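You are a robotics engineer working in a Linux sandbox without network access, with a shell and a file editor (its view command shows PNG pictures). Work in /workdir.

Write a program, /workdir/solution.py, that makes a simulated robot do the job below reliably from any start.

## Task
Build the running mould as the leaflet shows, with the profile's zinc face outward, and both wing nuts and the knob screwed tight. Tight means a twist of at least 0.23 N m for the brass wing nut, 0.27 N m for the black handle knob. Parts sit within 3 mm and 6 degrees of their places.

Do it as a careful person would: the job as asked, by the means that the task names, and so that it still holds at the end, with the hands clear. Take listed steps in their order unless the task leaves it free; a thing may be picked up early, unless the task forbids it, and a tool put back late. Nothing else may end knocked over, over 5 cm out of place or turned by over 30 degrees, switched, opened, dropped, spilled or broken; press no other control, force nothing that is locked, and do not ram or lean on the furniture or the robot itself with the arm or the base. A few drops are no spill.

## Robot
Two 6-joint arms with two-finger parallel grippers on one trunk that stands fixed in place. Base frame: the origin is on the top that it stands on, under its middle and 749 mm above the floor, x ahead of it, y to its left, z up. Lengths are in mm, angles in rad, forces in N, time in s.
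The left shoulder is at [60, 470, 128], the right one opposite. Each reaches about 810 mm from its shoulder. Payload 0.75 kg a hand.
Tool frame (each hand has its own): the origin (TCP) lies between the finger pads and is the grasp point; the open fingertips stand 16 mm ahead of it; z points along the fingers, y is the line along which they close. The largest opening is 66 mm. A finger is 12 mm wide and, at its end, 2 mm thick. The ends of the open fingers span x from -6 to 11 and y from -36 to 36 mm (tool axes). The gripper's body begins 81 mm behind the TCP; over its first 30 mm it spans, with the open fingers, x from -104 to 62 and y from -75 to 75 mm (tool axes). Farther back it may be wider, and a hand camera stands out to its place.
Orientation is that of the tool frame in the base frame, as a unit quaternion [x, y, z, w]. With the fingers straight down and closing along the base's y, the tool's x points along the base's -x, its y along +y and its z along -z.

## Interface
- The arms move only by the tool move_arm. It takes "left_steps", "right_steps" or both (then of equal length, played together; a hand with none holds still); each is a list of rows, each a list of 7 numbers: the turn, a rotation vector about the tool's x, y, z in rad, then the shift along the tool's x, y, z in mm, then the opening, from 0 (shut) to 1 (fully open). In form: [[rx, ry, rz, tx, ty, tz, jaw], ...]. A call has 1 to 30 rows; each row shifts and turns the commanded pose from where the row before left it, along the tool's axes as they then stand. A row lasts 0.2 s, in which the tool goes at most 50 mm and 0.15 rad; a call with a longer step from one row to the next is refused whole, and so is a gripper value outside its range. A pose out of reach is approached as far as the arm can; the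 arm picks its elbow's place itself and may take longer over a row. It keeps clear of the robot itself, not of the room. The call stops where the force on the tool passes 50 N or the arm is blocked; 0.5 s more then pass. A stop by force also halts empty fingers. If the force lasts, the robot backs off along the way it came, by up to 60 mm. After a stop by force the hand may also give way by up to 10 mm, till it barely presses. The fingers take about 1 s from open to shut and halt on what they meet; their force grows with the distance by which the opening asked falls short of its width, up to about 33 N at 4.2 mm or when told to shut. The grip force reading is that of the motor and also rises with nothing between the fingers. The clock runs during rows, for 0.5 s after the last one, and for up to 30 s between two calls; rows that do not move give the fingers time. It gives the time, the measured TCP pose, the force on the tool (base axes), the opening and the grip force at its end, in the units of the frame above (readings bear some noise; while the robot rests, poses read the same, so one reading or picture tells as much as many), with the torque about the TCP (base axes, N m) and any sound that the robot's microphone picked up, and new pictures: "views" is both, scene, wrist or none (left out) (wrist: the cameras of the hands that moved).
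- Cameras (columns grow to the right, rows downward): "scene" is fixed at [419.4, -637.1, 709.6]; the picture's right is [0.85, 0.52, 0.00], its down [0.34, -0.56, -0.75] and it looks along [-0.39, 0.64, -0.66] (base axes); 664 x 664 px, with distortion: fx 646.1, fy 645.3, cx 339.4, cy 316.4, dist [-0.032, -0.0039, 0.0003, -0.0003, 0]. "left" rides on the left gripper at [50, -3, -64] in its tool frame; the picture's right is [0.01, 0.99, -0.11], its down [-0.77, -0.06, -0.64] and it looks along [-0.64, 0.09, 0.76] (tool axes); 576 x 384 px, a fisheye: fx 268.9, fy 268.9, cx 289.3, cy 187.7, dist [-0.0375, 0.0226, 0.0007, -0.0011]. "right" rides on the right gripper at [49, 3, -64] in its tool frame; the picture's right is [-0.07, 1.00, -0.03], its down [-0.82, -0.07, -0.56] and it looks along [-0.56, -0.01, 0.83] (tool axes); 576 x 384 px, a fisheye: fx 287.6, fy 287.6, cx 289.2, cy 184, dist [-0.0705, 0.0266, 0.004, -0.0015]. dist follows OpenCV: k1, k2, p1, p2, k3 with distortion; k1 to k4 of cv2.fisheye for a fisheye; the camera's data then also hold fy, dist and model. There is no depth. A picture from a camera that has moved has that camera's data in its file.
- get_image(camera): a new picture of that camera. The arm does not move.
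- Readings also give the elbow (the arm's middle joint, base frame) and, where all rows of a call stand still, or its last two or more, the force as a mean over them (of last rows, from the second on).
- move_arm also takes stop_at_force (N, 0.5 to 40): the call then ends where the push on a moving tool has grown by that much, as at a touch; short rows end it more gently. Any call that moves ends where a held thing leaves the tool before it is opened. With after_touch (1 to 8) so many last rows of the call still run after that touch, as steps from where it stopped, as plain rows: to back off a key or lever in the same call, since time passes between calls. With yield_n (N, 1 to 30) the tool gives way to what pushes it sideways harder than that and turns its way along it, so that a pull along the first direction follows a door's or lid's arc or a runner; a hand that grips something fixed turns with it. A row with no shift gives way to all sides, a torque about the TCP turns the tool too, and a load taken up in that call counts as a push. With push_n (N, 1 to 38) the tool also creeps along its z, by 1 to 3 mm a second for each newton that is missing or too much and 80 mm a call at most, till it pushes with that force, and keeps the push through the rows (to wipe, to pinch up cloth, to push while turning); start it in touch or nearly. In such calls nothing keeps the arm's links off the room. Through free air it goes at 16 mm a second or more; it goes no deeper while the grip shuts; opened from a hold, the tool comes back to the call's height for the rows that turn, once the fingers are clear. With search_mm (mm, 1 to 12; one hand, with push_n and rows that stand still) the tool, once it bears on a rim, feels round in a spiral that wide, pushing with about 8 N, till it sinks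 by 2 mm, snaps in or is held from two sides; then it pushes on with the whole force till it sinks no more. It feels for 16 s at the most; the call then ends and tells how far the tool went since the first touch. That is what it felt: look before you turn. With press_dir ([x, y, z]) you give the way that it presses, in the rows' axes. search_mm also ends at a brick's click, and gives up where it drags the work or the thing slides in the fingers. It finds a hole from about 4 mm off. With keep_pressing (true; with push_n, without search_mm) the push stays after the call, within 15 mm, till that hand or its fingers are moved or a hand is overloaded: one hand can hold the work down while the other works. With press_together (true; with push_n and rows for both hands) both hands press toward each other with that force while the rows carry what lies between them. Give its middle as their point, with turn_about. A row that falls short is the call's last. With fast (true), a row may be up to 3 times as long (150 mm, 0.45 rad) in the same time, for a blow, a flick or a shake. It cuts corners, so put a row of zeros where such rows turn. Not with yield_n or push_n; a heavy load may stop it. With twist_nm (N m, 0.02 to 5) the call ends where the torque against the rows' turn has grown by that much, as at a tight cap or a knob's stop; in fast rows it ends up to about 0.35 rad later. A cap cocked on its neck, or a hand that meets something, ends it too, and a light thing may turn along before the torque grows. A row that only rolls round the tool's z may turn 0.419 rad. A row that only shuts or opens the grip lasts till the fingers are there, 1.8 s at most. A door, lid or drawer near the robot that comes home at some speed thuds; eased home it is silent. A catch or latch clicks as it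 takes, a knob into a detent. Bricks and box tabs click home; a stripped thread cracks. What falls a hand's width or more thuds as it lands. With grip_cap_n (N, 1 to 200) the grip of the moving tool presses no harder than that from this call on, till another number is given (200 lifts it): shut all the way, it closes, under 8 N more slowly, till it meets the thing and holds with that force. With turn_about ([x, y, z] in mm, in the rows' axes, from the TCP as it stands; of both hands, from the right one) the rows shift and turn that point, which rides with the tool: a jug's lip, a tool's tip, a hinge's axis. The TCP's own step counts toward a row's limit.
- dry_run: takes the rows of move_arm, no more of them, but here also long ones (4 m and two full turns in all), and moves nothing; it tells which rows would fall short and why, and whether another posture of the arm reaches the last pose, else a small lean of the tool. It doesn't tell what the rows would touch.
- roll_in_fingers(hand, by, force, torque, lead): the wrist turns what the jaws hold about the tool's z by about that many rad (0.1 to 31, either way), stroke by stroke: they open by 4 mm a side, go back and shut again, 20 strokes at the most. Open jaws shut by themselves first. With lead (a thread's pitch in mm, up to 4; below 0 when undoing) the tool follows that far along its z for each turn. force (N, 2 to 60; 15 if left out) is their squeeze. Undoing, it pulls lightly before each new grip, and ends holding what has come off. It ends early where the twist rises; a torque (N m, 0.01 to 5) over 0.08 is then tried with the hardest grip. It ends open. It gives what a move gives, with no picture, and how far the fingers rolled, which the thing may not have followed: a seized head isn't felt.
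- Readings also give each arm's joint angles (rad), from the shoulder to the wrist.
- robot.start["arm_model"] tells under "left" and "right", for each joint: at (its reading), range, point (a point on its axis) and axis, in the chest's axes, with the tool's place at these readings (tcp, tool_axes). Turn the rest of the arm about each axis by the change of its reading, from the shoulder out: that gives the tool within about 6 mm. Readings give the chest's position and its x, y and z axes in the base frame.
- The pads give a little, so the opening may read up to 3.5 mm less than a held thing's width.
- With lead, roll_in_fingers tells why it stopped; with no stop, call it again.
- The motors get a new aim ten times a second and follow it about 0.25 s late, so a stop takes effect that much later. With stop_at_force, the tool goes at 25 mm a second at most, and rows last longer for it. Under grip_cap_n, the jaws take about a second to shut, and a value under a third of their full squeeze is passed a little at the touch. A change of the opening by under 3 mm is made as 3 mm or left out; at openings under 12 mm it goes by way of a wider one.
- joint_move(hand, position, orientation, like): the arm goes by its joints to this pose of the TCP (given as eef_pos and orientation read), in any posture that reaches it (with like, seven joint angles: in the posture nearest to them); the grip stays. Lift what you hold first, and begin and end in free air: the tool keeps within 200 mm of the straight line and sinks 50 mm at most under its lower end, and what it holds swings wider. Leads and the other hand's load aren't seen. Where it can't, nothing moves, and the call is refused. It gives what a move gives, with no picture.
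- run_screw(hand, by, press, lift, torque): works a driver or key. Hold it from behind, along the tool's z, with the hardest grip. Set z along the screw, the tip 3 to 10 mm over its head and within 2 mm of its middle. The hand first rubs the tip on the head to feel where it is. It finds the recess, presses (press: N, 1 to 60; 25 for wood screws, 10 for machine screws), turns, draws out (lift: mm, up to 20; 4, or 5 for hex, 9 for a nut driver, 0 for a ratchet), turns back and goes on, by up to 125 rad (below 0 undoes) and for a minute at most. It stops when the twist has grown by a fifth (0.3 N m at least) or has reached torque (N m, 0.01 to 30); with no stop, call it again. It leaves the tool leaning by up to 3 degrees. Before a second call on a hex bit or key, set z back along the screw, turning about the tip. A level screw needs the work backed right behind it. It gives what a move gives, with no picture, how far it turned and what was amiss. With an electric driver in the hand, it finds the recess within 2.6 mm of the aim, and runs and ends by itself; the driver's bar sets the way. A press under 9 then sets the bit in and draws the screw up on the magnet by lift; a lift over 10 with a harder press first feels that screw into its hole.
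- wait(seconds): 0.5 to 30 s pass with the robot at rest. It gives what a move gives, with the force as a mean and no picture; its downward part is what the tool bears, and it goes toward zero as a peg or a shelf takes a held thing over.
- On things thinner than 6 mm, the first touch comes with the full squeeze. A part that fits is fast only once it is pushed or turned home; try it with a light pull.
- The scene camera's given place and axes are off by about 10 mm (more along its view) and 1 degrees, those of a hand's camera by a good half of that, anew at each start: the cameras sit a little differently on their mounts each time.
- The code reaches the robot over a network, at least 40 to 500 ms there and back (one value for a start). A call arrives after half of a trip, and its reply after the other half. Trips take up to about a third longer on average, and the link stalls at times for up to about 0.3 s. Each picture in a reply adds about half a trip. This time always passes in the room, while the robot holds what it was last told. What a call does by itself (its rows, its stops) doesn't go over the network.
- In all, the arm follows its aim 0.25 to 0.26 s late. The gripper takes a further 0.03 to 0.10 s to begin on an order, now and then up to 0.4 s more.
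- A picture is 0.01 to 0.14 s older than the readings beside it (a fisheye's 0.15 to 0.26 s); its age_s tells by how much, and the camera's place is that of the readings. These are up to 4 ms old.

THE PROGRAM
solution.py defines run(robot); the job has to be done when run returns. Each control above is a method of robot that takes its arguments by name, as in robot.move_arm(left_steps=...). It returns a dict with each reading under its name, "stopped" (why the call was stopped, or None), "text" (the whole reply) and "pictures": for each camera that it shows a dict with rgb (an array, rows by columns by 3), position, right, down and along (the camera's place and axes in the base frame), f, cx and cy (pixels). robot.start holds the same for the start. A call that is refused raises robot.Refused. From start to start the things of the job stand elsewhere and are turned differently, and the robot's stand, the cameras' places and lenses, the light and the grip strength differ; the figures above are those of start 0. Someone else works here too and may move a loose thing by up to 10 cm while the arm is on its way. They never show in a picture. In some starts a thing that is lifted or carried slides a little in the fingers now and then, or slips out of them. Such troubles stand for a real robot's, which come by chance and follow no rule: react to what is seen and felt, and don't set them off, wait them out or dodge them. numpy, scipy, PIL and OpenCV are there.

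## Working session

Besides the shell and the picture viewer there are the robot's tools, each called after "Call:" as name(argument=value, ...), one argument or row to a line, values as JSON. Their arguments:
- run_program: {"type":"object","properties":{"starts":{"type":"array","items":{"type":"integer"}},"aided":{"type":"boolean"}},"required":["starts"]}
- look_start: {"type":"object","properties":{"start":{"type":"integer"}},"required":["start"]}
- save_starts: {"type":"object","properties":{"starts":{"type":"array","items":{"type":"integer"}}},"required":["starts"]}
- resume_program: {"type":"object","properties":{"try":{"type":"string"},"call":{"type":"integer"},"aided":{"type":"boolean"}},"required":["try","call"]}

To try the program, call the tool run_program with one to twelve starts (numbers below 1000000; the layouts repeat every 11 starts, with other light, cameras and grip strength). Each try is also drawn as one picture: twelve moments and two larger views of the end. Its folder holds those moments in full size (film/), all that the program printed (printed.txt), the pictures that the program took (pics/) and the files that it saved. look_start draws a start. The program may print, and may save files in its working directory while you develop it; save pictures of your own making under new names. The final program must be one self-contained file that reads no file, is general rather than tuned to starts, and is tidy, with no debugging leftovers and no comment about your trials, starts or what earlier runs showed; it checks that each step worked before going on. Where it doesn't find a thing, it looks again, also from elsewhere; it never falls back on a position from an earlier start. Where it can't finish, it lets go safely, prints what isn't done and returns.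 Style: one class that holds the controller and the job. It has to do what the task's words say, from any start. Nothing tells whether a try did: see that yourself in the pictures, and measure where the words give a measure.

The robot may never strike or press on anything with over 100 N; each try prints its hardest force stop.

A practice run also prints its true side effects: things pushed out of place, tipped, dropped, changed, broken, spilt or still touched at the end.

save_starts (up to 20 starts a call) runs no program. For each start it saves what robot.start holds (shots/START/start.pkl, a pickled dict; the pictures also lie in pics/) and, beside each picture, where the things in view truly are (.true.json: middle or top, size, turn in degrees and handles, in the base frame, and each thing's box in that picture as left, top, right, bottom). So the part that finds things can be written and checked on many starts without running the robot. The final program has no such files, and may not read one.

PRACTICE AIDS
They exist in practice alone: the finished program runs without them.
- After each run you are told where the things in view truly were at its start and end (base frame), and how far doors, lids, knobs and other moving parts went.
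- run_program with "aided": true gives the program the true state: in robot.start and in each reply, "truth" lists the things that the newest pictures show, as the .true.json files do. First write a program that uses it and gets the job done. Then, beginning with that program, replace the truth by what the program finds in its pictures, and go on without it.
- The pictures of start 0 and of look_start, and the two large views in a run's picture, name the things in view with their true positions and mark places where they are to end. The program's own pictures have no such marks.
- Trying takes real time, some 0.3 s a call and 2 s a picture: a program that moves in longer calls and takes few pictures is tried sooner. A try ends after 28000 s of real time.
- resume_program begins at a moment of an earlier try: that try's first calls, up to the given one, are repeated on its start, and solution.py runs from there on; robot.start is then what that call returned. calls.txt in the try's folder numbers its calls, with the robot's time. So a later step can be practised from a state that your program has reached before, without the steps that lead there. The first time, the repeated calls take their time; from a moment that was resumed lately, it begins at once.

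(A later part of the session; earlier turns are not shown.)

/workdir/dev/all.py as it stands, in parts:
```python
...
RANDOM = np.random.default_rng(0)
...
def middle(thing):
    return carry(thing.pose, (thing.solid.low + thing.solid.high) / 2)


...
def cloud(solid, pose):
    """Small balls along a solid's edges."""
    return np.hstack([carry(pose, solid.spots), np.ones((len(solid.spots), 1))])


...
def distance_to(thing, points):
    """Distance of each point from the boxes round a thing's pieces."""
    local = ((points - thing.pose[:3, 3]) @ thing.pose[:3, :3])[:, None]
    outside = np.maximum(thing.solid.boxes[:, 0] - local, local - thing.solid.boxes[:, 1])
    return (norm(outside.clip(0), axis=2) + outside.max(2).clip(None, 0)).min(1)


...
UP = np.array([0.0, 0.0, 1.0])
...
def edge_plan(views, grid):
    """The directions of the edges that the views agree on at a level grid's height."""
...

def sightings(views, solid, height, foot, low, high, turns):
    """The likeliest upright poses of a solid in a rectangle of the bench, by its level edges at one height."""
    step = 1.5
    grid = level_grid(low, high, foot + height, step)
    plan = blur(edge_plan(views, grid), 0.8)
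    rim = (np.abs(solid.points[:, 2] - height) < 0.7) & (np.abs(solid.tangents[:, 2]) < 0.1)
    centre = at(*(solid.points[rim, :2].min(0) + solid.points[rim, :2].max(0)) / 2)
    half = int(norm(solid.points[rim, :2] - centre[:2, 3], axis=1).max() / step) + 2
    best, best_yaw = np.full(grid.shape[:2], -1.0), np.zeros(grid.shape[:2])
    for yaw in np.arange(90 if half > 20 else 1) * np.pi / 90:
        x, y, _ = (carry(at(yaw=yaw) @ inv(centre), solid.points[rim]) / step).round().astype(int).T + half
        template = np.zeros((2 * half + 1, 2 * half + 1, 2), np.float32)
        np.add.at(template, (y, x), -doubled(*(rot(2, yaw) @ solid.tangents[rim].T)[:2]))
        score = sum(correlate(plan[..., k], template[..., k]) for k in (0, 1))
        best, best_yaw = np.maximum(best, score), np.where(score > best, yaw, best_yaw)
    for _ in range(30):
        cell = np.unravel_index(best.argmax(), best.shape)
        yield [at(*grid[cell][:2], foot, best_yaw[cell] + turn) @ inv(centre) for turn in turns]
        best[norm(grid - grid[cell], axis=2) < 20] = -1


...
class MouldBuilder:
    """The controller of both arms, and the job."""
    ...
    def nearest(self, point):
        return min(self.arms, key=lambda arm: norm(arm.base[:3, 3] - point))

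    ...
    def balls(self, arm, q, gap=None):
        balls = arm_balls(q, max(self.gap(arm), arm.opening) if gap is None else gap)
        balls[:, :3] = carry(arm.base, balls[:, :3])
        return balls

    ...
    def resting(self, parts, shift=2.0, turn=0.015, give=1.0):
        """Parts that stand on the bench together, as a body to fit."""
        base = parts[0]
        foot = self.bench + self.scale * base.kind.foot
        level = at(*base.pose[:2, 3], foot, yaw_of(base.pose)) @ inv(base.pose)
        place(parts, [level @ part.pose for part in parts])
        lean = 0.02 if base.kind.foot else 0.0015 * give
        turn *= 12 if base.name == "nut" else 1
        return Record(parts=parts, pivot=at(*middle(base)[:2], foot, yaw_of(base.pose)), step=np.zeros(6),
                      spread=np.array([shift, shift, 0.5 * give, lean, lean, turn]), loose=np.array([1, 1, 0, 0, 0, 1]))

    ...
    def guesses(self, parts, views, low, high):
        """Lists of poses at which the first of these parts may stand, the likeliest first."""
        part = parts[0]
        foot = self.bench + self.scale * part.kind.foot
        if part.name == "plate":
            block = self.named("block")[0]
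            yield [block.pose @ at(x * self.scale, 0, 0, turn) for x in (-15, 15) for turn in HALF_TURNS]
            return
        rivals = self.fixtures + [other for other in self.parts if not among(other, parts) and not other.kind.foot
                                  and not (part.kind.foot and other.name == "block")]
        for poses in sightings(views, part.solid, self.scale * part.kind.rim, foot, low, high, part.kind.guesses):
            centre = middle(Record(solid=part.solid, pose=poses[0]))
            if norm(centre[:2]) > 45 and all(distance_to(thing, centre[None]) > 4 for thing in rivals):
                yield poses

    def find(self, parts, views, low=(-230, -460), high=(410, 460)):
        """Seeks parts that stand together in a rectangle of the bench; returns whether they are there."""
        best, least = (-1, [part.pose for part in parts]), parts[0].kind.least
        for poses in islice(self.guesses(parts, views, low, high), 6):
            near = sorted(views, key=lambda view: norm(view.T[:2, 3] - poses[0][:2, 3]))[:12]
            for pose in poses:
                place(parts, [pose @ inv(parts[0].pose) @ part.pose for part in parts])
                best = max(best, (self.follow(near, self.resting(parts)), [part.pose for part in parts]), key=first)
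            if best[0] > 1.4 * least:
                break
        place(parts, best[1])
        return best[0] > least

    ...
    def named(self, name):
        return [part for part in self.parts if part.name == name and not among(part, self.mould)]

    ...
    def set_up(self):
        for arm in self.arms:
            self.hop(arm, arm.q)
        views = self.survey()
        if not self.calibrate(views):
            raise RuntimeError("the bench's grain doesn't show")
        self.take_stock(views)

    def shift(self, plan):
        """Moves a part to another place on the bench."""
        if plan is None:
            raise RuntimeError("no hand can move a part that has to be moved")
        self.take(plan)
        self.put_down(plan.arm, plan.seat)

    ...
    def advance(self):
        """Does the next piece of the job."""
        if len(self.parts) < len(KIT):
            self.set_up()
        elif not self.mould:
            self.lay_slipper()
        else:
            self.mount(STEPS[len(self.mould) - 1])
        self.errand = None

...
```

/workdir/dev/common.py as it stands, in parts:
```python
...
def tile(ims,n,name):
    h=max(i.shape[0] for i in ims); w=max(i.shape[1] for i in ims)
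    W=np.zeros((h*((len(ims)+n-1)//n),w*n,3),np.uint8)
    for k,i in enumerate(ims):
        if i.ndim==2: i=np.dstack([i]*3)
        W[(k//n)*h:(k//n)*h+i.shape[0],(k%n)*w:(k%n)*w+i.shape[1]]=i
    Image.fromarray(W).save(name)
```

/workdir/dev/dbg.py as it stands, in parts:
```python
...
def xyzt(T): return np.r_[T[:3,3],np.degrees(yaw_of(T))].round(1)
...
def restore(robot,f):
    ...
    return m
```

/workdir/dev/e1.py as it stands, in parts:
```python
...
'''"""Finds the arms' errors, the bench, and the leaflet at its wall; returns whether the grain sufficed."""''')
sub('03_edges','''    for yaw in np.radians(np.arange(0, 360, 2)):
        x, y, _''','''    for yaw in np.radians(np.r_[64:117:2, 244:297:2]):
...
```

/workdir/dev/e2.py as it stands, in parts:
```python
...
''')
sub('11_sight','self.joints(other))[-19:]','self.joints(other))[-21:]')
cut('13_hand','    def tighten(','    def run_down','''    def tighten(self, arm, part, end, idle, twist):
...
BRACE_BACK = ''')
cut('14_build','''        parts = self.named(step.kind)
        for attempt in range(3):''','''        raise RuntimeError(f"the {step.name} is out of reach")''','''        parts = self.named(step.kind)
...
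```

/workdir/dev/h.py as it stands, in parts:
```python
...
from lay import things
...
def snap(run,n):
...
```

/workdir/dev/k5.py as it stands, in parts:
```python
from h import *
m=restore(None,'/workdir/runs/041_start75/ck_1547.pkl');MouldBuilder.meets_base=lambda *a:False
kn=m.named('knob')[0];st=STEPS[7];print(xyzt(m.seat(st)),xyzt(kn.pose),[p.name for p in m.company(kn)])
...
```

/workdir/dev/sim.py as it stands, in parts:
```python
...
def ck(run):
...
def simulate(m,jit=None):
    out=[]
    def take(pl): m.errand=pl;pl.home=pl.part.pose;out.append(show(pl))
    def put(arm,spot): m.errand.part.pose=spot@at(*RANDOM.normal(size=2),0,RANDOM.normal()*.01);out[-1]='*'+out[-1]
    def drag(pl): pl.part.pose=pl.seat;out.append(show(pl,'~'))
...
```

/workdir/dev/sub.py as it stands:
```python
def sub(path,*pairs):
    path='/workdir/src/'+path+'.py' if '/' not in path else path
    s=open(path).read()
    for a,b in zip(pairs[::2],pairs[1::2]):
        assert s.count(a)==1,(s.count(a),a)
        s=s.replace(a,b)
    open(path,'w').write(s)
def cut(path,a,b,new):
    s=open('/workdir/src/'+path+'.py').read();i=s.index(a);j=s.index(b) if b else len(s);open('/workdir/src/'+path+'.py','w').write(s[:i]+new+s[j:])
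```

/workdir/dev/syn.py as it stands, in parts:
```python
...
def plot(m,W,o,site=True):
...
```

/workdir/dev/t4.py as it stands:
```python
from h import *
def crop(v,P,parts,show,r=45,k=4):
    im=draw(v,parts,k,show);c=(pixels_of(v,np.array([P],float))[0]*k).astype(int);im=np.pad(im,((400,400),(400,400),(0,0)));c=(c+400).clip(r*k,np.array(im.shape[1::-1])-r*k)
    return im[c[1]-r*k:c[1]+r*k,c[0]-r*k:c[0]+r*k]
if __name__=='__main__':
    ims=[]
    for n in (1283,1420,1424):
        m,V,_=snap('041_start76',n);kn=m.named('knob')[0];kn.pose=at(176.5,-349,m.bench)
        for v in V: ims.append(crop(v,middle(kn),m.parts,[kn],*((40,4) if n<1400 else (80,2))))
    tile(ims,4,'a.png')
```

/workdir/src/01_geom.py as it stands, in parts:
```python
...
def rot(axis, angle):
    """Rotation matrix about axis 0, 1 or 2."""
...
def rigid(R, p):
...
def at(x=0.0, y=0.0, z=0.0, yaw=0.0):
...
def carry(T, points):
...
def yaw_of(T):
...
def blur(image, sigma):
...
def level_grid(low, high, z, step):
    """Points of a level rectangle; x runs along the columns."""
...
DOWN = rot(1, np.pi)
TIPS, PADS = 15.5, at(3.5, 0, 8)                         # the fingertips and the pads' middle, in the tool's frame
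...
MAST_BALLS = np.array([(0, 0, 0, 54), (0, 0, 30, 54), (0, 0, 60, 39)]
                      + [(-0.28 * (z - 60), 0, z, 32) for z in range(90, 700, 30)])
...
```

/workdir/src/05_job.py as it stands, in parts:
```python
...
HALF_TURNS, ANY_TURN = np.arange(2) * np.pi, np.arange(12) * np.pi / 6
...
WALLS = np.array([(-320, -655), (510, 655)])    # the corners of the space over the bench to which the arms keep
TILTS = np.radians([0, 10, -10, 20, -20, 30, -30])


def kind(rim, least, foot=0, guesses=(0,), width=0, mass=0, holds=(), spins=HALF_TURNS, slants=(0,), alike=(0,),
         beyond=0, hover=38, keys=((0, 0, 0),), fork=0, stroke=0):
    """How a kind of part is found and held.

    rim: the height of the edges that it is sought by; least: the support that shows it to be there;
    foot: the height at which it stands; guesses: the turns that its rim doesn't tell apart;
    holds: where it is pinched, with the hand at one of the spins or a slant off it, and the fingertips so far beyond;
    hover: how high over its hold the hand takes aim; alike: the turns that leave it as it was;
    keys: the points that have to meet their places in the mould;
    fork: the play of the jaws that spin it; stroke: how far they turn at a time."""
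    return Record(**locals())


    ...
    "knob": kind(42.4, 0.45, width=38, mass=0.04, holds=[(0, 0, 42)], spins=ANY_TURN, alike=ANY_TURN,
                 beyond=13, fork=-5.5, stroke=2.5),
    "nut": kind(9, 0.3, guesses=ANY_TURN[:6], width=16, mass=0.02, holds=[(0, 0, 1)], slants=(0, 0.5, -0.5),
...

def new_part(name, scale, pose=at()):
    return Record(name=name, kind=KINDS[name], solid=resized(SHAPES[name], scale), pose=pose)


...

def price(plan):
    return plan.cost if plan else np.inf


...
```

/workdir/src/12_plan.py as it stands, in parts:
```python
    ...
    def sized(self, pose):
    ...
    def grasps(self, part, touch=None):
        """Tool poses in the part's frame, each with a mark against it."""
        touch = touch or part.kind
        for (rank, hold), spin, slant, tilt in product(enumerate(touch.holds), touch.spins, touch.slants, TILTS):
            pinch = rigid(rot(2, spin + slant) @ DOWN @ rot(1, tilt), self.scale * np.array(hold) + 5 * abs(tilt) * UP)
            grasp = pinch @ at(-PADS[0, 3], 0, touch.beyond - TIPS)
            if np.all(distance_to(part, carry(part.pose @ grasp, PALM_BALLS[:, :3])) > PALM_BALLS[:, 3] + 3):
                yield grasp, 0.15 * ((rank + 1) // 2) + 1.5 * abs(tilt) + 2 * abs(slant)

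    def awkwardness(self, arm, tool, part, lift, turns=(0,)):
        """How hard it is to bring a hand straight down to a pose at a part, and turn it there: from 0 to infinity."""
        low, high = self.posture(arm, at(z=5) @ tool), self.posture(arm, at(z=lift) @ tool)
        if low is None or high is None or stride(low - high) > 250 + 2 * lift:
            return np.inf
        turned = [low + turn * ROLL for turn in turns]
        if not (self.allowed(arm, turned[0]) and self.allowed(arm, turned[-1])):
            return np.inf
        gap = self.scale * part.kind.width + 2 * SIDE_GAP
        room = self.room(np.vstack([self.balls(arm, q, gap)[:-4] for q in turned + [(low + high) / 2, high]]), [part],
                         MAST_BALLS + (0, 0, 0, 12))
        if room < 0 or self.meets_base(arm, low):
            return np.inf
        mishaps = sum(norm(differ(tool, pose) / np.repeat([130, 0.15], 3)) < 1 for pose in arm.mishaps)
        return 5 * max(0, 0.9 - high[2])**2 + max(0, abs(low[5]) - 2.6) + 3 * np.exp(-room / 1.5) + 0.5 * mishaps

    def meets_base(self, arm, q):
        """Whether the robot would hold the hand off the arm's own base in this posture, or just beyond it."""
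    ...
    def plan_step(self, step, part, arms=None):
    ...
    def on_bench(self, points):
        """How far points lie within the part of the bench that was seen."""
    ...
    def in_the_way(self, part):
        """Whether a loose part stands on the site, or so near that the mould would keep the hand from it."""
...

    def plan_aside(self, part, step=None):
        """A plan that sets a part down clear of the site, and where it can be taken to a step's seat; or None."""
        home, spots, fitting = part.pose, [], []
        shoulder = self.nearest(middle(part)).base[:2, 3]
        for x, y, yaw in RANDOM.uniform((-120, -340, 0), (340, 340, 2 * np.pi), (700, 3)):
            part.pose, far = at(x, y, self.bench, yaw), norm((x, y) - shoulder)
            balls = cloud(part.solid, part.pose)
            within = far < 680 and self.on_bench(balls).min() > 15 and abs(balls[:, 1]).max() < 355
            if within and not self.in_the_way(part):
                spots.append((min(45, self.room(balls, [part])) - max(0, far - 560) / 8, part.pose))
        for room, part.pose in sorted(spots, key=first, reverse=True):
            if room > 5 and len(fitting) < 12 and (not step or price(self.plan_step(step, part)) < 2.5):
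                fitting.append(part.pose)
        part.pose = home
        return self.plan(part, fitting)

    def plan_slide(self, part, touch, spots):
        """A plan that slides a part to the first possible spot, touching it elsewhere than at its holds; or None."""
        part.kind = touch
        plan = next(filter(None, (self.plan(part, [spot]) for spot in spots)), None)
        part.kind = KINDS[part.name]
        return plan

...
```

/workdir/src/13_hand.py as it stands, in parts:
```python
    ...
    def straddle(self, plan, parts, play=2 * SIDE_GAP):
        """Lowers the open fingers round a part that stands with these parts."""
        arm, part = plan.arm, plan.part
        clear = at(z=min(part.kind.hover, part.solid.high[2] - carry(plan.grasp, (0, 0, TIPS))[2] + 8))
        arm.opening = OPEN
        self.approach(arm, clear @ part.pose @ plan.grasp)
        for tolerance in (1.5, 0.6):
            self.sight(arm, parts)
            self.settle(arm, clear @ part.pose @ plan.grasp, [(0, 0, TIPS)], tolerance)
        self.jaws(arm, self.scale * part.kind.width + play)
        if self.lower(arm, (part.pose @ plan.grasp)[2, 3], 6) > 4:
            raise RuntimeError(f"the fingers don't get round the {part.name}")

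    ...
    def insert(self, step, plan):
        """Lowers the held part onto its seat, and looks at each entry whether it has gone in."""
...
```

```bash
cd /workdir
for r in 031_start39 031_start43 037_start48 041_start70; do echo $r; grep -E "TRUE (plate|block)|MISHAP|relocated (plate|block)" runs/$r/log.txt | head -7 | cut -c1-90; done; for r in 029_start23 037_start44 038_start55 038_start63 041_start72; do echo $r; grep -E "find nut|MISHAP the nut|site" runs/$r/log.txt | head -6 | cut -c1-70| tr '\n' ';'; echo; done; for r in 029_start22 038_start58; do grep -E "find brace|MISHAP the br|site" runs/$r/log.txt | head -6 | cut -c1-70| tr '\n' ';'; echo; done
```

```text
031_start39
  10 TRUE plate [81.0, 233.0, 54.0] yaw -98.00 tilt 0
  10 TRUE block [79.0, 218.0, 7.0] yaw 82.00 tilt 0
  448 MISHAP the plate isn't where it should be
  488 relocated block [77.5 220.2 -4.9 82.5]
  504 relocated plate [80.1 235.8 -1.2 -97.7]
  531 TRUE plate [82.0, 232.0, 99.0] yaw -98.00 tilt 0
  544 TRUE plate [238.0, 50.0, 149.0] yaw 69.00 tilt 0
031_start43
  10 TRUE plate [299.0, -130.0, 56.0] yaw 96.00 tilt 0
  10 TRUE block [298.0, -115.0, 12.0] yaw -84.00 tilt 0
  346 MISHAP the plate isn't where it should be
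  389 relocated block [295.2 -114.1 -0.4 96.3]
  407 relocated plate [296.4 -129.5 2.9 96.2]
  435 TRUE plate [298.0, -129.0, 99.0] yaw 95.00 tilt 0
  450 TRUE plate [187.0, -76.0, 150.0] yaw -90.00 tilt 0
037_start48
  10 TRUE plate [224.0, -156.0, 51.0] yaw -68.00 tilt 0
  10 TRUE block [229.0, -169.0, 9.0] yaw 112.00 tilt 0
  362 MISHAP the plate isn't where it should be
  405 relocated block [233.1 -169.6 -2.2 111.9]
  422 relocated plate [227.4 -156.3 1.7 -67.6]
  450 TRUE plate [222.0, -156.0, 95.0] yaw -68.00 tilt 1
  463 TRUE plate [274.0, -78.0, 140.0] yaw -50.00 tilt 0
041_start70
  10 TRUE plate [224.0, -156.0, 51.0] yaw -68.00 tilt 0
  10 TRUE block [229.0, -169.0, 9.0] yaw 112.00 tilt 0
  373 MISHAP the plate isn't where it should be
  413 relocated block [233.1 -169.5 -2.2 111.8]
  430 relocated plate [227.4 -156.2 1.3 -67.8]
  458 TRUE plate [223.0, -155.0, 95.0] yaw -68.00 tilt 0
  470 TRUE plate [259.0, -80.0, 140.0] yaw -50.00 tilt 0
029_start23
  92 find nut True [235.9 224.4 -5.4 89.3];  92 find nut True [189.5 -1.7 -5.1 101.1];  157 site [185.0 -30.0 -5.3 70.0];  163 MISHAP the nut isn't where it should be;  185 find nut True [196.0 60.9 -5.1 104.9];  187 site [185.0 -75.0 -5.3 60.0];
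037_start44
  92 find nut True [149.2 42.7 -8.7 101.9];  92 find nut True [239.0 116.1 -8.8 94.6];  233 site [185.0 -45.0 -8.6 100.0];  240 MISHAP the nut isn't where it should be;  266 find nut True [173.1 -46.0 -8.5 102.3];  287 site [185.0 -60.0 -8.6 80.0];
038_start55
  92 find nut True [149.1 42.7 -9.1 102.2];  92 find nut True [239.0 116.2 -9.3 94.7];  243 site [230.0 -15.0 -9.0 -150.0];  1505 MISHAP the nut isn't where it should be;  1551 find nut True [-17.9 184.4 -9.1 83.7];
038_start63
  92 find nut True [206.5 171.8 -3.8 71.3];  92 find nut True [155.3 79.0 -3.6 98.8];  278 site [200.0 -45.0 -3.6 140.0];  284 MISHAP the nut isn't where it should be;  308 find nut True [223.2 124.0 -3.7 97.6];  308 site [215.0 0.0 -3.6 -140.0];
041_start72
  92 find nut True [212.8 48.9 -5.7 90.6];  92 find nut True [190.3 185.2 -5.7 74.9];  136 site [170.0 -60.0 -5.5 -150.0];  673 MISHAP the nut isn't where it should be;  716 find nut True [190.2 253.7 -5.4 70.3];
  92 find brace True [-21.7 -331.6 -9.3 1.4];  92 find brace True [80.7 -233.7 -9.8 24.6];  244 site [200.0 -60.0 -8.8 70.0];  705 MISHAP the brace isn't where it should be;  743 find brace True [68.0 -324.9 -9.0 1.6];
  92 find brace True [175.3 -284.7 -2.3 11.5];  92 find brace True [137.9 -221.0 -1.8 0.5];  175 site [305.0 -15.0 -1.7 180.0];  526 MISHAP the brace isn't where it should be;  564 find brace True [200.1 -215.7 -1.6 0.1];
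```

```bash
cd /workdir && python3 - <<'E'
import sys;sys.path.insert(0,'dev')
from sub import *
sub('05_job',"""def kind(rim, least, foot=0, guesses=(0,), width=0, mass=0, holds=(), spins=HALF_TURNS, slants=(0,), alike=(0,),
         beyond=0, hover=38, keys=((0, 0, 0),), fork=0, stroke=0):""",
"""def kind(rim, least, foot=0, rests=((0, 0),), guesses=(0,), width=0, mass=0, holds=(), spins=HALF_TURNS, slants=(0,),
         tilts=TILTS, alike=(0,), beyond=0, hover=38, keys=((0, 0, 0),), fork=0, stroke=0):""",
"""    foot: the height at which it stands; guesses: the turns that its rim doesn't tell apart;
    holds: where it is pinched, with the hand at one of the spins or a slant off it, and the fingertips so far beyond;
""","""    foot: the height at which it stands; rests: the leans at which it stays, each with how high its foot is then;
    guesses: the turns that its rim doesn't tell apart; holds: where it is pinched, with the hand at one of the spins
    or a slant off it and at one of the tilts, and with the fingertips so far beyond;
""",
"""                 beyond=13, fork=-5.5, stroke=2.5),""",
"""                 rests=[(0, 0), (1.39, 11.5), (np.pi, 55.3)], tilts=[*TILTS, 0.7, -0.7, np.pi - 0.7, 0.7 - np.pi],
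                 beyond=13, fork=-5.5, stroke=2.5),""",
"""

def new_part(""","""KNOB_TIPPED = rigid(rot(1, np.pi - 1.4), (0, 0, 26.5))    # how an upturned knob is let go, to come to lie on its side


def new_part(""",
"""def price(plan):""",'''def fallen(part):
    return part.pose[2, 2] < 0.7


def at_rest(part, bench, scale):
    """The nearest pose in which a part stays on the bench."""
    x, y, z = part.pose[:3, 2]
    lean, heading = np.arctan2(np.hypot(x, y), z), rot(2, np.arctan2(y, x))
    stable, height = min(part.kind.rests, key=lambda rest: abs(rest[0] - lean))
    turn = Rotation.from_matrix(heading @ rot(1, stable - lean) @ heading.T @ part.pose[:3, :3])
    return rigid(turn.as_matrix(), (*part.pose[:2, 3], bench + scale * (part.kind.foot + height)))


def price(plan):''')
sub('03_edges','''def sightings(views, solid, height, foot, low, high, turns):
    """The likeliest upright poses of a solid in a rectangle of the bench, by its level edges at one height."""
    step = 1.5
    grid = level_grid(low, high, foot + height, step)
    plan = blur(edge_plan(views, grid), 0.8)
    rim = (np.abs(solid.points[:, 2] - height) < 0.7) & (np.abs(solid.tangents[:, 2]) < 0.1)
    centre = at(*(solid.points[rim, :2].min(0) + solid.points[rim, :2].max(0)) / 2)
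''','''def sightings(views, solid, height, rest, low, high, turns):
    """The likeliest poses of a solid that rests in a rectangle of the bench, by its level edges at one height."""
    step = 1.5
    grid = level_grid(low, high, carry(rest, height * UP)[2], step)
    plan = blur(edge_plan(views, grid), 0.8)
    rim = (np.abs(solid.points[:, 2] - height) < 0.7) & (np.abs(solid.tangents[:, 2]) < 0.1)
    centre = at(*(solid.points[rim, :2].min(0) + solid.points[rim, :2].max(0)) / 2, height)
''',"""        yield [at(*grid[cell][:2], foot, best_yaw[cell] + turn) @ inv(centre) for turn in turns]
""","""        yield [rigid(rot(2, best_yaw[cell] + turn) @ rest[:3, :3], grid[cell]) @ inv(centre) for turn in turns]
""")
sub('11_sight',"""        level = at(*base.pose[:2, 3], foot, yaw_of(base.pose)) @ inv(base.pose)
""","""        level = at_rest(base, self.bench, self.scale) @ inv(base.pose)
""","""        turn *= 12 if base.name == "nut" else 1
""","""        turn *= 12 if base.name == "nut" or abs(base.pose[2, 2]) < 0.7 else 1
""","""        for poses in sightings(views, part.solid, self.scale * part.kind.rim, foot, low, high, part.kind.guesses):
            centre = middle(Record(solid=part.solid, pose=poses[0]))
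            if norm(centre[:2]) > 45 and all(distance_to(thing, centre[None]) > 4 for thing in rivals):
                yield poses
""","""
        def free(pose):
            centre = middle(Record(solid=part.solid, pose=pose))
            return norm(centre[:2]) > 45 and all(distance_to(thing, centre[None]) > 4 for thing in rivals)

        def search(lean, height):
            rest = rigid(rot(1, lean), (foot + self.scale * height) * UP)
            turns = ANY_TURN if 0 < lean < np.pi else part.kind.guesses
            return sightings(views, part.solid, self.scale * part.kind.rim, rest, low, high, turns)

        for found in zip(*(search(*rest) for rest in part.kind.rests)):
            if poses := list(filter(free, sum(found, []))):
                yield poses
""","""            near = sorted(views, key=lambda view: norm(view.T[:2, 3] - poses[0][:2, 3]))[:12]
            for pose in poses:
""","""            for pose in poses:
                near = sorted(views, key=lambda view: norm(view.T[:2, 3] - pose[:2, 3]))[:12]
""")
sub('12_plan',"touch.slants, TILTS):","touch.slants, touch.tilts):",
"""            pinch = rigid(rot(2, spin + slant) @ DOWN @ rot(1, tilt), self.scale * np.array(hold) + 5 * abs(tilt) * UP)
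            grasp = pinch @ at(-PADS[0, 3], 0, touch.beyond - TIPS)
""","""            pinch = self.scale * np.array(hold) + 4.7 * np.tan(abs(tilt)) * UP
            grasp = rigid(rot(2, spin + slant) @ DOWN @ rot(1, tilt), pinch) @ at(-PADS[0, 3], 0, touch.beyond - TIPS)
""","""        room = self.room(np.vstack([self.balls(arm, q, gap)[:-4] for q in turned + [(low + high) / 2, high]]), [part],
                         MAST_BALLS + (0, 0, 0, 12))
        if room < 0 or self.meets_base(arm, low):
""","""        balls = np.vstack([self.balls(arm, q, gap)[:-4] for q in turned + [(low + high) / 2, high]])
        room = self.room(balls, [part], MAST_BALLS + (0, 0, 0, 12))
        if room < 0 or np.any(balls[:, 2] - 1.4 * balls[:, 3] < self.bench) or self.meets_base(arm, low):
""",'''        """A plan that sets a part down clear of the site, and where it can be taken to a step's seat; or None."""
        home, spots, fitting = part.pose, [], []
        shoulder = self.nearest(middle(part)).base[:2, 3]
''','''        """A plan that sets a part down clear of the site, and where it can be taken to a step's seat; or None.

        A knob that lies on its side is set upright, and an upturned one on its side."""
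        home, spots, fitting = part.pose, [], []
        shoulder = self.nearest(middle(part)).base[:2, 3]
        rest = self.sized(KNOB_TIPPED) if home[2, 2] < -0.7 else at()
        edge, turns = (60, part.kind.alike) if fallen(part) else (15, [0])
''',"part.pose, far = at(x, y, self.bench, yaw), norm","part.pose, far = at(x, y, self.bench, yaw) @ rest, norm",
"self.on_bench(balls).min() > 15 and","self.on_bench(balls).min() > edge and",
"        return self.plan(part, fitting)\n","        return self.plan(part, [spot @ at(yaw=turn) for spot, turn in product(fitting, turns)])\n")
sub('13_hand',"""        clear = at(z=min(part.kind.hover, part.solid.high[2] - carry(plan.grasp, (0, 0, TIPS))[2] + 8))
""","""        top = carry(part.pose, part.solid.points)[:, 2].max()
        clear = at(z=min(part.kind.hover + 20 * fallen(part), top - carry(part.pose @ plan.grasp, TIPS * UP)[2] + 8))
""")
sub('14_build',"""            self.set_up()
        elif not self.mould:""","""            self.set_up()
        elif fallen(knob := self.named("knob")[0]) and not any(arm.held for arm in self.arms):
            self.shift(self.plan_aside(knob))
        elif not self.mould:""")
E
awk 'length>120{print FILENAME": "FNR}' src/*.py | head; sed -n 38,56p src/05_job.py; ls runs/042_start72/*.pkl runs/041_start76/ck_9* runs/041_start76/v_1[0-4]*knob*
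```

```text
src/13_hand.py: 31
src/13_hand.py: 339
src/13_hand.py: 356
src/13_hand.py: 399
}
KIT = ("brace", "brace", "slipper", "stock", "block", "pin", "plate", "knob", "nut", "nut")
BRACE_SIDES = kind(BRACE, 0.55, width=54, holds=list(product((0, 30, -30, 60, -60), (14.5, -14.5), (3,))))
BRACE_BACK = kind(BRACE, 0.55, width=54, holds=[(x, 0, BRACE) for x in (0, 25, -25, 48, -48, 68, -68)],
                  spins=HALF_TURNS + np.pi / 2)
SLIPPER_ENDS = kind(TOP, 0.45, width=40, holds=[(0, y, 66) for y in (100, -100, 40, -40)], spins=HALF_TURNS + np.pi / 2)
STOCK_STUD = kind(TOP, 0.45, width=6, holds=[(STUD_X, 0, TOP + 2 * BRACE + 3)])
KNOB_TIPPED = rigid(rot(1, np.pi - 1.4), (0, 0, 26.5))    # how an upturned knob is let go, to come to lie on its side


def new_part(name, scale, pose=at()):
    return Record(name=name, kind=KINDS[name], solid=resized(SHAPES[name], scale), pose=pose)


def place(parts, poses):
    for part, pose in zip(parts, poses):
        part.pose = pose


runs/041_start76/ck_92.pkl
runs/041_start76/ck_976.pkl
runs/041_start76/ck_982.pkl
runs/041_start76/v_1022_knob.pkl
runs/041_start76/v_1153_knob.pkl
runs/041_start76/v_1283_knob.pkl
runs/041_start76/v_1414_knob.pkl
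runs/041_start76/v_1420_knob.pkl
runs/041_start76/v_1424_knob.pkl
runs/041_start76/v_1480_knob.pkl
runs/042_start72/v_150_loc.pkl
runs/042_start72/v_205_loc.pkl
runs/042_start72/v_261_loc.pkl
runs/042_start72/v_315_loc.pkl
runs/042_start72/v_368_loc.pkl
```

```bash
cd /workdir/dev && cat > k6.py <<'E'
from t4 import *
ims=[]
_f=MouldBuilder.follow;S=[]
def f(m,V,b):
    r=_f(m,V,b);S.append((round(float(r),2),int(np.degrees(np.arccos(b.parts[0].pose[2,2].clip(-1,1))))));return r
MouldBuilder.follow=f
for r,n in [('042_start72',k) for k in(150,205,261,315)]+[('041_start76',k) for k in(1022,1153,1283,1414,1480)]+[('041_start75',1474)]:
    m,V,_=snap(r,n);kn=m.named('knob')[0];p0=kn.pose;c=middle(kn)[:2]+(50,-40);kn.pose=at(*c);S.clear();t=time.time()
    ok=m.find([kn],V,c-270,c+270)
    print(r,n,ok,'%.1fs'%(time.time()-t),len(S),kn.pose[:3,3],kn.pose[:3,2],'was',p0[:3,3],p0[:3,2],{k:max([s for s,a in S if abs(a-k)<20],default=0) for k in(0,80,180)})
    ims.append(crop(V[0],middle(kn),m.parts,[kn],40,3))
tile(ims,5,'a.png')
E
python3 k6.py
```

```text
042_start72 150 True 1.8s 14 [165.25 279.28   6.47] [0.84 0.5  0.18] was [165.44 279.45   6.27] [0.84 0.5  0.2 ] {0: 0.08, 80: 0.92, 180: 0.18}
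042_start72 205 True 2.0s 14 [235.31 316.26   6.34] [-0.84 -0.51  0.18] was [235.2  316.13   6.12] [-0.84 -0.51  0.19] {0: 0.21, 80: 1.0, 180: 0.16}
042_start72 261 True 1.8s 14 [108.96 217.49   6.41] [ 0.9  -0.4   0.18] was [109.09 217.52   6.68] [ 0.9  -0.4   0.17] {0: 0.23, 80: 0.86, 180: 0.26}
042_start72 315 True 1.9s 14 [208.99 304.03  -6.11] [ 0. -0.  1.] was [208.87 304.11  -6.63] [ 0.01 -0.01  1.  ] {0: 1.23, 80: 0.18, 180: 0.29}
041_start76 1022 True 2.0s 14 [ 175.57 -348.92   54.  ] [ 0. -0. -1.] was [ 110.21 -294.4    -0.78] [-0.  0.  1.] {0: 0.39, 80: 0.62, 180: 1.0}
041_start76 1153 True 2.0s 14 [ 175.38 -348.82   54.26] [ 0. -0. -1.] was [ 175.42 -346.3    -0.78] [0. 0. 1.] {0: 0.33, 80: 0.48, 180: 0.93}
041_start76 1283 True 2.1s 14 [ 175.49 -348.85   54.37] [ 0. -0. -1.] was [ 174.8  -346.69   -0.78] [ 0. -0.  1.] {0: 0.38, 80: 0.51, 180: 0.94}
041_start76 1414 True 2.1s 14 [ 175.37 -348.66   54.22] [ 0. -0. -1.] was [ 176.53 -345.78   -0.78] [-0.  0.  1.] {0: 0.44, 80: 0.52, 180: 1.07}
041_start76 1480 True 2.0s 13 [ 175.9  -349.26   54.22] [ 0. -0. -1.] was [ 175.32 -349.02   -0.78] [-0.  0.  1.] {0: 0, 80: 0.51, 180: 0.96}
041_start75 1474 True 2.1s 14 [160.32 379.92  -1.45] [-0.  0.  1.] was [160.99 379.5   -1.28] [ 0. -0.  1.] {0: 0.95, 80: 0.24, 180: 0.06}
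```

View /workdir/dev/a.png

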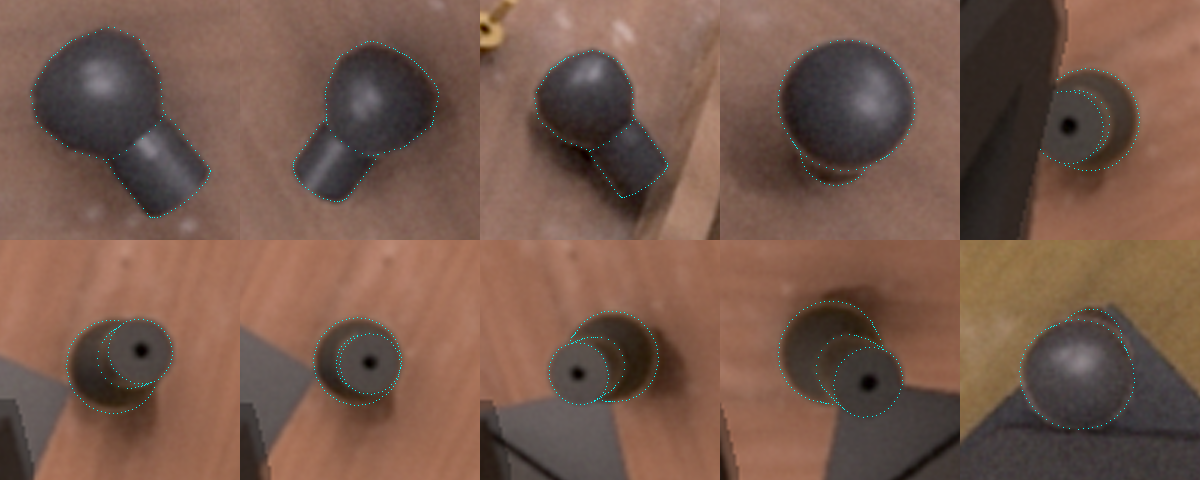

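```bash
cd /workdir/dev && cat > mov.py <<'E'
"""planning sim with a moved part: mov.py RUNS ; prints failures"""
from sim import *
import copy,h
N=int(os.environ.get('N',6));KS=os.environ.get('K','brace nut knob').split()
def displace(m,p,R):
    home=p.pose
    for _ in range(300):
        d=rot(2,R.uniform(0,6.283))[:,0]*R.uniform(50,95);p.pose=at(*d)@home
        if p.name=='knob':
            lean,z=p.kind.rests[R.choice(3,p=[.2,.2,.6])];p.pose=p.pose@at(yaw=R.uniform(0,6.28))@at(-27*np.sin(lean))@rigid(rot(1,lean),(0,0,z*m.scale))
        c=np.hstack([carry(p.pose,p.solid.points[::3]),np.zeros((len(p.solid.points[::3]),1))])
        pad=np.any((abs(c[:,1])>362)&(c[:,0]>-155)&(c[:,0]<170))
        under=any(distance_to(t,c[:,:3]*(1,1,0)+(0,0,middle(t)[2])).min()<10 for t in m.mould)
        if m.room(c,[p])>10 and m.on_bench(c).min()>15 and not pad and not under and abs(c[:,1]).max()<420: return True
    p.pose=home
def go(run):
    m=restore(None,ck(run));m.errand=None;m.site=[]
    for a in m.arms: a.mishaps=[];a.lens=None
    m.reply={k:v for k,v in m.reply.items() if k!='pictures'}
    states=[];seen=set()
    class Grab(dict): pass
    def spy(m,pl):
        i=[k for k,p in enumerate(m.parts) if p is pl.part][0]
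        if i not in seen and pl.part.name in KS:
            seen.add(i);states.append((i,pickle.dumps({k:v for k,v in m.__dict__.items() if not callable(v)})))
    simulate(m,spy);R=np.random.default_rng(int(run[-2:]));res={}
    for i,s in states:
        for k in range(N):
            m=MouldBuilder.__new__(MouldBuilder);m.__dict__=pickle.loads(s);p=m.parts[i]
            if len(m.mould)<2:
                m.mould=[]
                if k>1: continue
            if not displace(m,p,R): continue
            d=pickle.dumps((m.__dict__,0));was=np.r_[xyzt(p.pose),p.pose[2,2]].round();r=simulate(m);res.setdefault(p.name,[]).append('FAIL' in r)
            if 'FAIL' in r: f=f'/tmp/mov_{run[-2:]}_{i}_{k}.pkl';open(f,'wb').write(d);print('  ',f[9:-4],p.name,was,r[-75:],flush=True)
    print(run,{k:'%d/%d'%(sum(v),len(v)) for k,v in res.items()},flush=True)
if __name__=='__main__':
    for run in sys.argv[1:]: go(os.path.basename(run))
E
sed -i 's/    def take(pl): m.errand=pl;/    def take(pl): jit and jit(m,pl);m.errand=pl;/; s/def put(arm,spot): m.errand.part.pose=spot@at(\*RANDOM.normal(size=2),0,RANDOM.normal()\*.01);/def put(arm,spot): p=m.errand.part;p.pose=spot@at(*RANDOM.normal(size=2),0,RANDOM.normal()*.01);p.pose=at_rest(p,m.bench,m.scale);/' sim.py
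cat > k7.py <<'E'
from sim import *
m=restore(None,'/workdir/runs/041_start76/ck_982.pkl');kn=m.named('knob')[0];kn.pose=rigid(rot(1,np.pi),(175.5,-349,54.2));t=time.time();print(simulate(m),time.time()-t)
E
python3 k7.py; export OMP_NUM_THREADS=1 OPENBLAS_NUM_THREADS=1; (timeout 3000 python3 mov.py ../runs/041_start{66,67,68,69,70,71} > m1.txt 2>&1 &) ; (timeout 3000 python3 mov.py ../runs/041_start{72,73,74,75,76} > m2.txt 2>&1 &); sleep 500; cat m1.txt m2.txt
```

```text
*kno:r3.7/140 *kno:r0.9/30 kno:r0.0/0 (r0.5) 0.9602010250091553
   66_7_1 knob [ 224.  321.   49. -161.   -1.] *kno:l3.7/140 FAIL no hand can move a part that has to be moved
   66_7_3 knob [158. 232.  49. -92.  -1.] *kno:l3.7/140 FAIL no hand can move a part that has to be moved
041_start66 {'nut': '0/8', 'brace': '0/12', 'knob': '2/6'}
   67_7_0 knob [ 247.  275.   49. -161.   -1.] *kno:l3.7/140 FAIL no hand can move a part that has to be moved
   67_7_2 knob [218. 228.  49. -25.  -1.] *kno:l3.7/140 FAIL no hand can move a part that has to be moved
   67_7_3 knob [ 254.  299.   49. -106.   -1.] *kno:l3.7/140 FAIL no hand can move a part that has to be moved
   67_7_4 knob [ 240.  383.   49. -172.   -1.] *kno:l3.7/140 FAIL no hand can move a part that has to be moved
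   67_7_5 knob [103. 340.   6. -90.   0.] FAIL no hand can move a part that has to be moved
041_start67 {'nut': '0/8', 'brace': '0/12', 'knob': '5/6'}
   68_8_1 nut [ 76. -22.  -2.  79.   1.] nut:r0.6/20 (l0.4) FAIL the high wing nut is out of reach
   68_7_2 knob [  14. -204.   54.  -49.   -1.] *kno:r3.7/140 FAIL no hand can move a part that has to be moved
   68_7_3 knob [ -49. -213.   54. -139.   -1.] *kno:r3.7/140 FAIL no hand can move a part that has to be moved
041_start68 {'brace': '0/12', 'nut': '1/12', 'knob': '2/6'}
   69_7_3 knob [175. 294.  52.  -8.  -1.] *kno:l3.7/140 FAIL no hand can move a part that has to be moved
   69_7_4 knob [208. 277.   9. 116.   0.] FAIL no hand can move a part that has to be moved
041_start69 {'nut': '0/8', 'brace': '0/12', 'knob': '2/6'}
041_start70 {'brace': '0/12', 'nut': '0/12', 'knob': '0/6'}
   71_9_0 nut [113.  -2.  -5.  44.   1.] FAIL the high wing nut is out of reach
   71_9_1 nut [ 68. -31.  -5.  44.   1.] FAIL the high wing nut is out of reach
   71_7_0 knob [168. 263.   6. 101.   0.] FAIL no hand can move a part that has to be moved
   71_7_2 knob [138. 119.   6. 106.   0.] FAIL no hand can move a part that has to be moved
041_start71 {'brace': '0/12', 'nut': '2/12', 'knob': '2/6'}
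   72_7_1 knob [179. 273.   6. 135.   0.] FAIL no hand can move a part that has to be moved
   72_7_2 knob [181. 306.  52.  -3.  -1.] *kno:l3.7/140 FAIL no hand can move a part that has to be moved
   72_7_5 knob [170. 331.  52.   2.  -1.] *kno:l3.7/140 FAIL no hand can move a part that has to be moved
041_start72 {'brace': '0/12', 'nut': '0/12', 'knob': '3/6'}
   73_8_3 nut [174. 113.  -6. 130.   1.] nut:l0.4/10 (l0.3) FAIL the high wing nut is out of reach
   73_8_4 nut [188.  97.  -6. 130.   1.] nut:l0.4/10 (l0.3) FAIL the high wing nut is out of reach
041_start73 {'brace': '0/12', 'nut': '2/12', 'knob': '0/6'}
041_start74 {'nut': '0/8', 'brace': '0/12', 'knob': '0/6'}
   75_7_1 knob [212. 319.  53. 113.  -1.] *kno:l3.7/140 FAIL no hand can move a part that has to be moved
041_start75 {'brace': '0/12', 'nut': '0/12', 'knob': '1/6'}
041_start76 {'brace': '0/12', 'nut': '0/12', 'knob': '0/6'}
```

```bash
cd /workdir && python3 - <<'E'
import sys;sys.path.insert(0,'dev')
from sub import *
cut('12_plan','    def plan_aside(','    def plan_slide(','''    def free_spots(self, part, fits, rest=at(), edge=15):
        """The roomiest poses for a part on the bench, clear of the site, at which it passes a test."""
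        home, spots, fitting = part.pose, [], []
        shoulder = self.nearest(middle(part)).base[:2, 3]
        for x, y, yaw in RANDOM.uniform((-120, -340, 0), (340, 340, 2 * np.pi), (700, 3)):
            part.pose, far = at(x, y, self.bench, yaw) @ self.sized(rest), norm((x, y) - shoulder)
            balls = cloud(part.solid, part.pose)
            within = far < 680 and self.on_bench(balls).min() > edge and abs(balls[:, 1]).max() < 355
            if within and not self.in_the_way(part):
                spots.append((min(45, self.room(balls, [part])) - max(0, far - 560) / 8, part.pose))
        for room, part.pose in sorted(spots, key=first, reverse=True):
            if room > 5 and len(fitting) < 12 and fits():
                fitting.append(part.pose)
        part.pose = home
        return fitting

    def plan_aside(self, part, step=None):
        """A plan that sets a part down clear of the site, and where it can be taken to a step's seat; or None."""
        return self.plan(part, self.free_spots(part, lambda: not step or price(self.plan_step(step, part)) < 2.5))

    def plan_righting(self, knob):
        """A plan that stands a fallen knob up, or else lays it on its side where that can be done; or None."""
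        def spun(spots):
            return [spot @ at(yaw=turn) for spot, turn in product(spots, ANY_TURN)]

        def fits():
            tipped, knob.pose = knob.pose, at_rest(knob, self.bench, self.scale)
            plan, knob.pose = self.plan(knob, spun([at(*middle(knob)[:2], self.bench)])), tipped
            return price(plan) < 1.5

        spots = self.free_spots(knob, fits, KNOB_TIPPED, 60)
        return self.plan(knob, spun(at(*spot[:2, 3], self.bench) for spot in spots)) or self.plan(knob, spun(spots))

''')
sub('14_build',"self.shift(self.plan_aside(knob))","self.shift(self.plan_righting(knob))")
sub('05_job',"""                 rests=[(0, 0), (1.39, 11.5), (np.pi, 55.3)], tilts=[*TILTS, 0.7, -0.7, np.pi - 0.7, 0.7 - np.pi],
                 beyond=13, fork=-5.5, stroke=2.5),""","""                 rests=[(0, 0), (1.39, 11.5), (np.pi, 55.3)], tilts=TILTS + (40, -40, 80, -80, 110, -110, 140, -140),
                 beyond=13, fork=-5.5, stroke=2.5),""","TILTS = np.radians([0, 10, -10, 20, -20, 30, -30])","TILTS = (0, 10, -10, 20, -20, 30, -30)          # in degrees")
sub('12_plan',"""        for (rank, hold), spin, slant, tilt in product(enumerate(touch.holds), touch.spins, touch.slants, touch.tilts):
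""","""        tilts = np.radians(touch.tilts)
        for (rank, hold), spin, slant, tilt in product(enumerate(touch.holds), touch.spins, touch.slants, tilts):
""")
E
cd dev; cat > mov2.py <<'E'
from syn import *
W=np.full((800,1500,3),255,np.uint8)
for k,f in enumerate(sorted(glob.glob('/tmp/mov_'+sys.argv[1]+'.pkl'))):
    m=restore(None,f);t=time.time()
    if k<6: plot(m,W,np.array([250+500*(k%3),250+400*(k//3)]))
    r=simulate(m);print(f[9:-4],'%.0fs'%(time.time()-t),r[-110:],flush=True)
cv2.imwrite('a.png',W)
E
export OMP_NUM_THREADS=1; python3 k7.py; python3 mov2.py '*_7_*'; python3 mov2.py '*_[89]_*'
```

```text
*kno:r3.7/140 *kno:r0.9/30 kno:r0.0/0 (r0.5) 4.42802095413208
66_7_1 4s *kno:l3.7/140 *kno:l0.8/30 kno:l0.9/30 (r0.5)
66_7_3 4s *kno:l3.7/140 *kno:l0.9/30 kno:l0.9/30 (r0.5)
67_7_0 5s *kno:l3.7/140 *kno:l1.3/40 kno:l0.4/10 (r1.4)
67_7_2 6s *kno:l3.7/140 *kno:l1.3/40 kno:l0.4/10 (r1.4)
67_7_3 5s *kno:l3.7/140 *kno:l1.1/30 kno:l0.4/10 (r1.4)
67_7_4 5s *kno:l3.7/140 *kno:l1.3/40 kno:l0.4/10 (r1.4)
67_7_5 3s *kno:l2.2/80 kno:l0.4/10 (r1.4)
68_7_2 4s *kno:r3.7/140 *kno:r0.8/30 kno:r0.0/0 (l0.4)
68_7_3 5s *kno:r3.7/140 *kno:r1.3/40 kno:r0.0/0 (l0.4)
69_7_3 4s *kno:l3.7/140 *kno:l0.8/30 kno:l0.0/0 (l0.7)
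69_7_4 2s *kno:l2.1/80 kno:l0.0/0 (l0.7)
71_7_0 2s *kno:l2.1/80 kno:l0.3/10 (r0.7)
71_7_2 3s *kno:l2.1/80 kno:l0.3/10 (r0.7)
72_7_1 5s *kno:l2.1/80 *kno:l0.8/30 kno:l0.8/30 (r0.6)
72_7_2 4s *kno:l3.7/140 *kno:l1.1/40 kno:l0.8/30 (r0.6)
72_7_5 4s *kno:l3.7/140 *kno:l1.1/30 kno:l0.8/30 (r0.6)
75_7_1 5s *kno:l3.7/140 *kno:l0.8/30 kno:l0.6/10 (r0.9)
68_8_1 1s nut:r0.6/20 (l0.4) FAIL the high wing nut is out of reach
71_9_0 0s FAIL the high wing nut is out of reach
71_9_1 0s FAIL the high wing nut is out of reach
73_8_3 0s nut:l0.4/10 (l0.3) FAIL the high wing nut is out of reach
73_8_4 1s nut:l0.4/10 (l0.3) FAIL the high wing nut is out of reach
```

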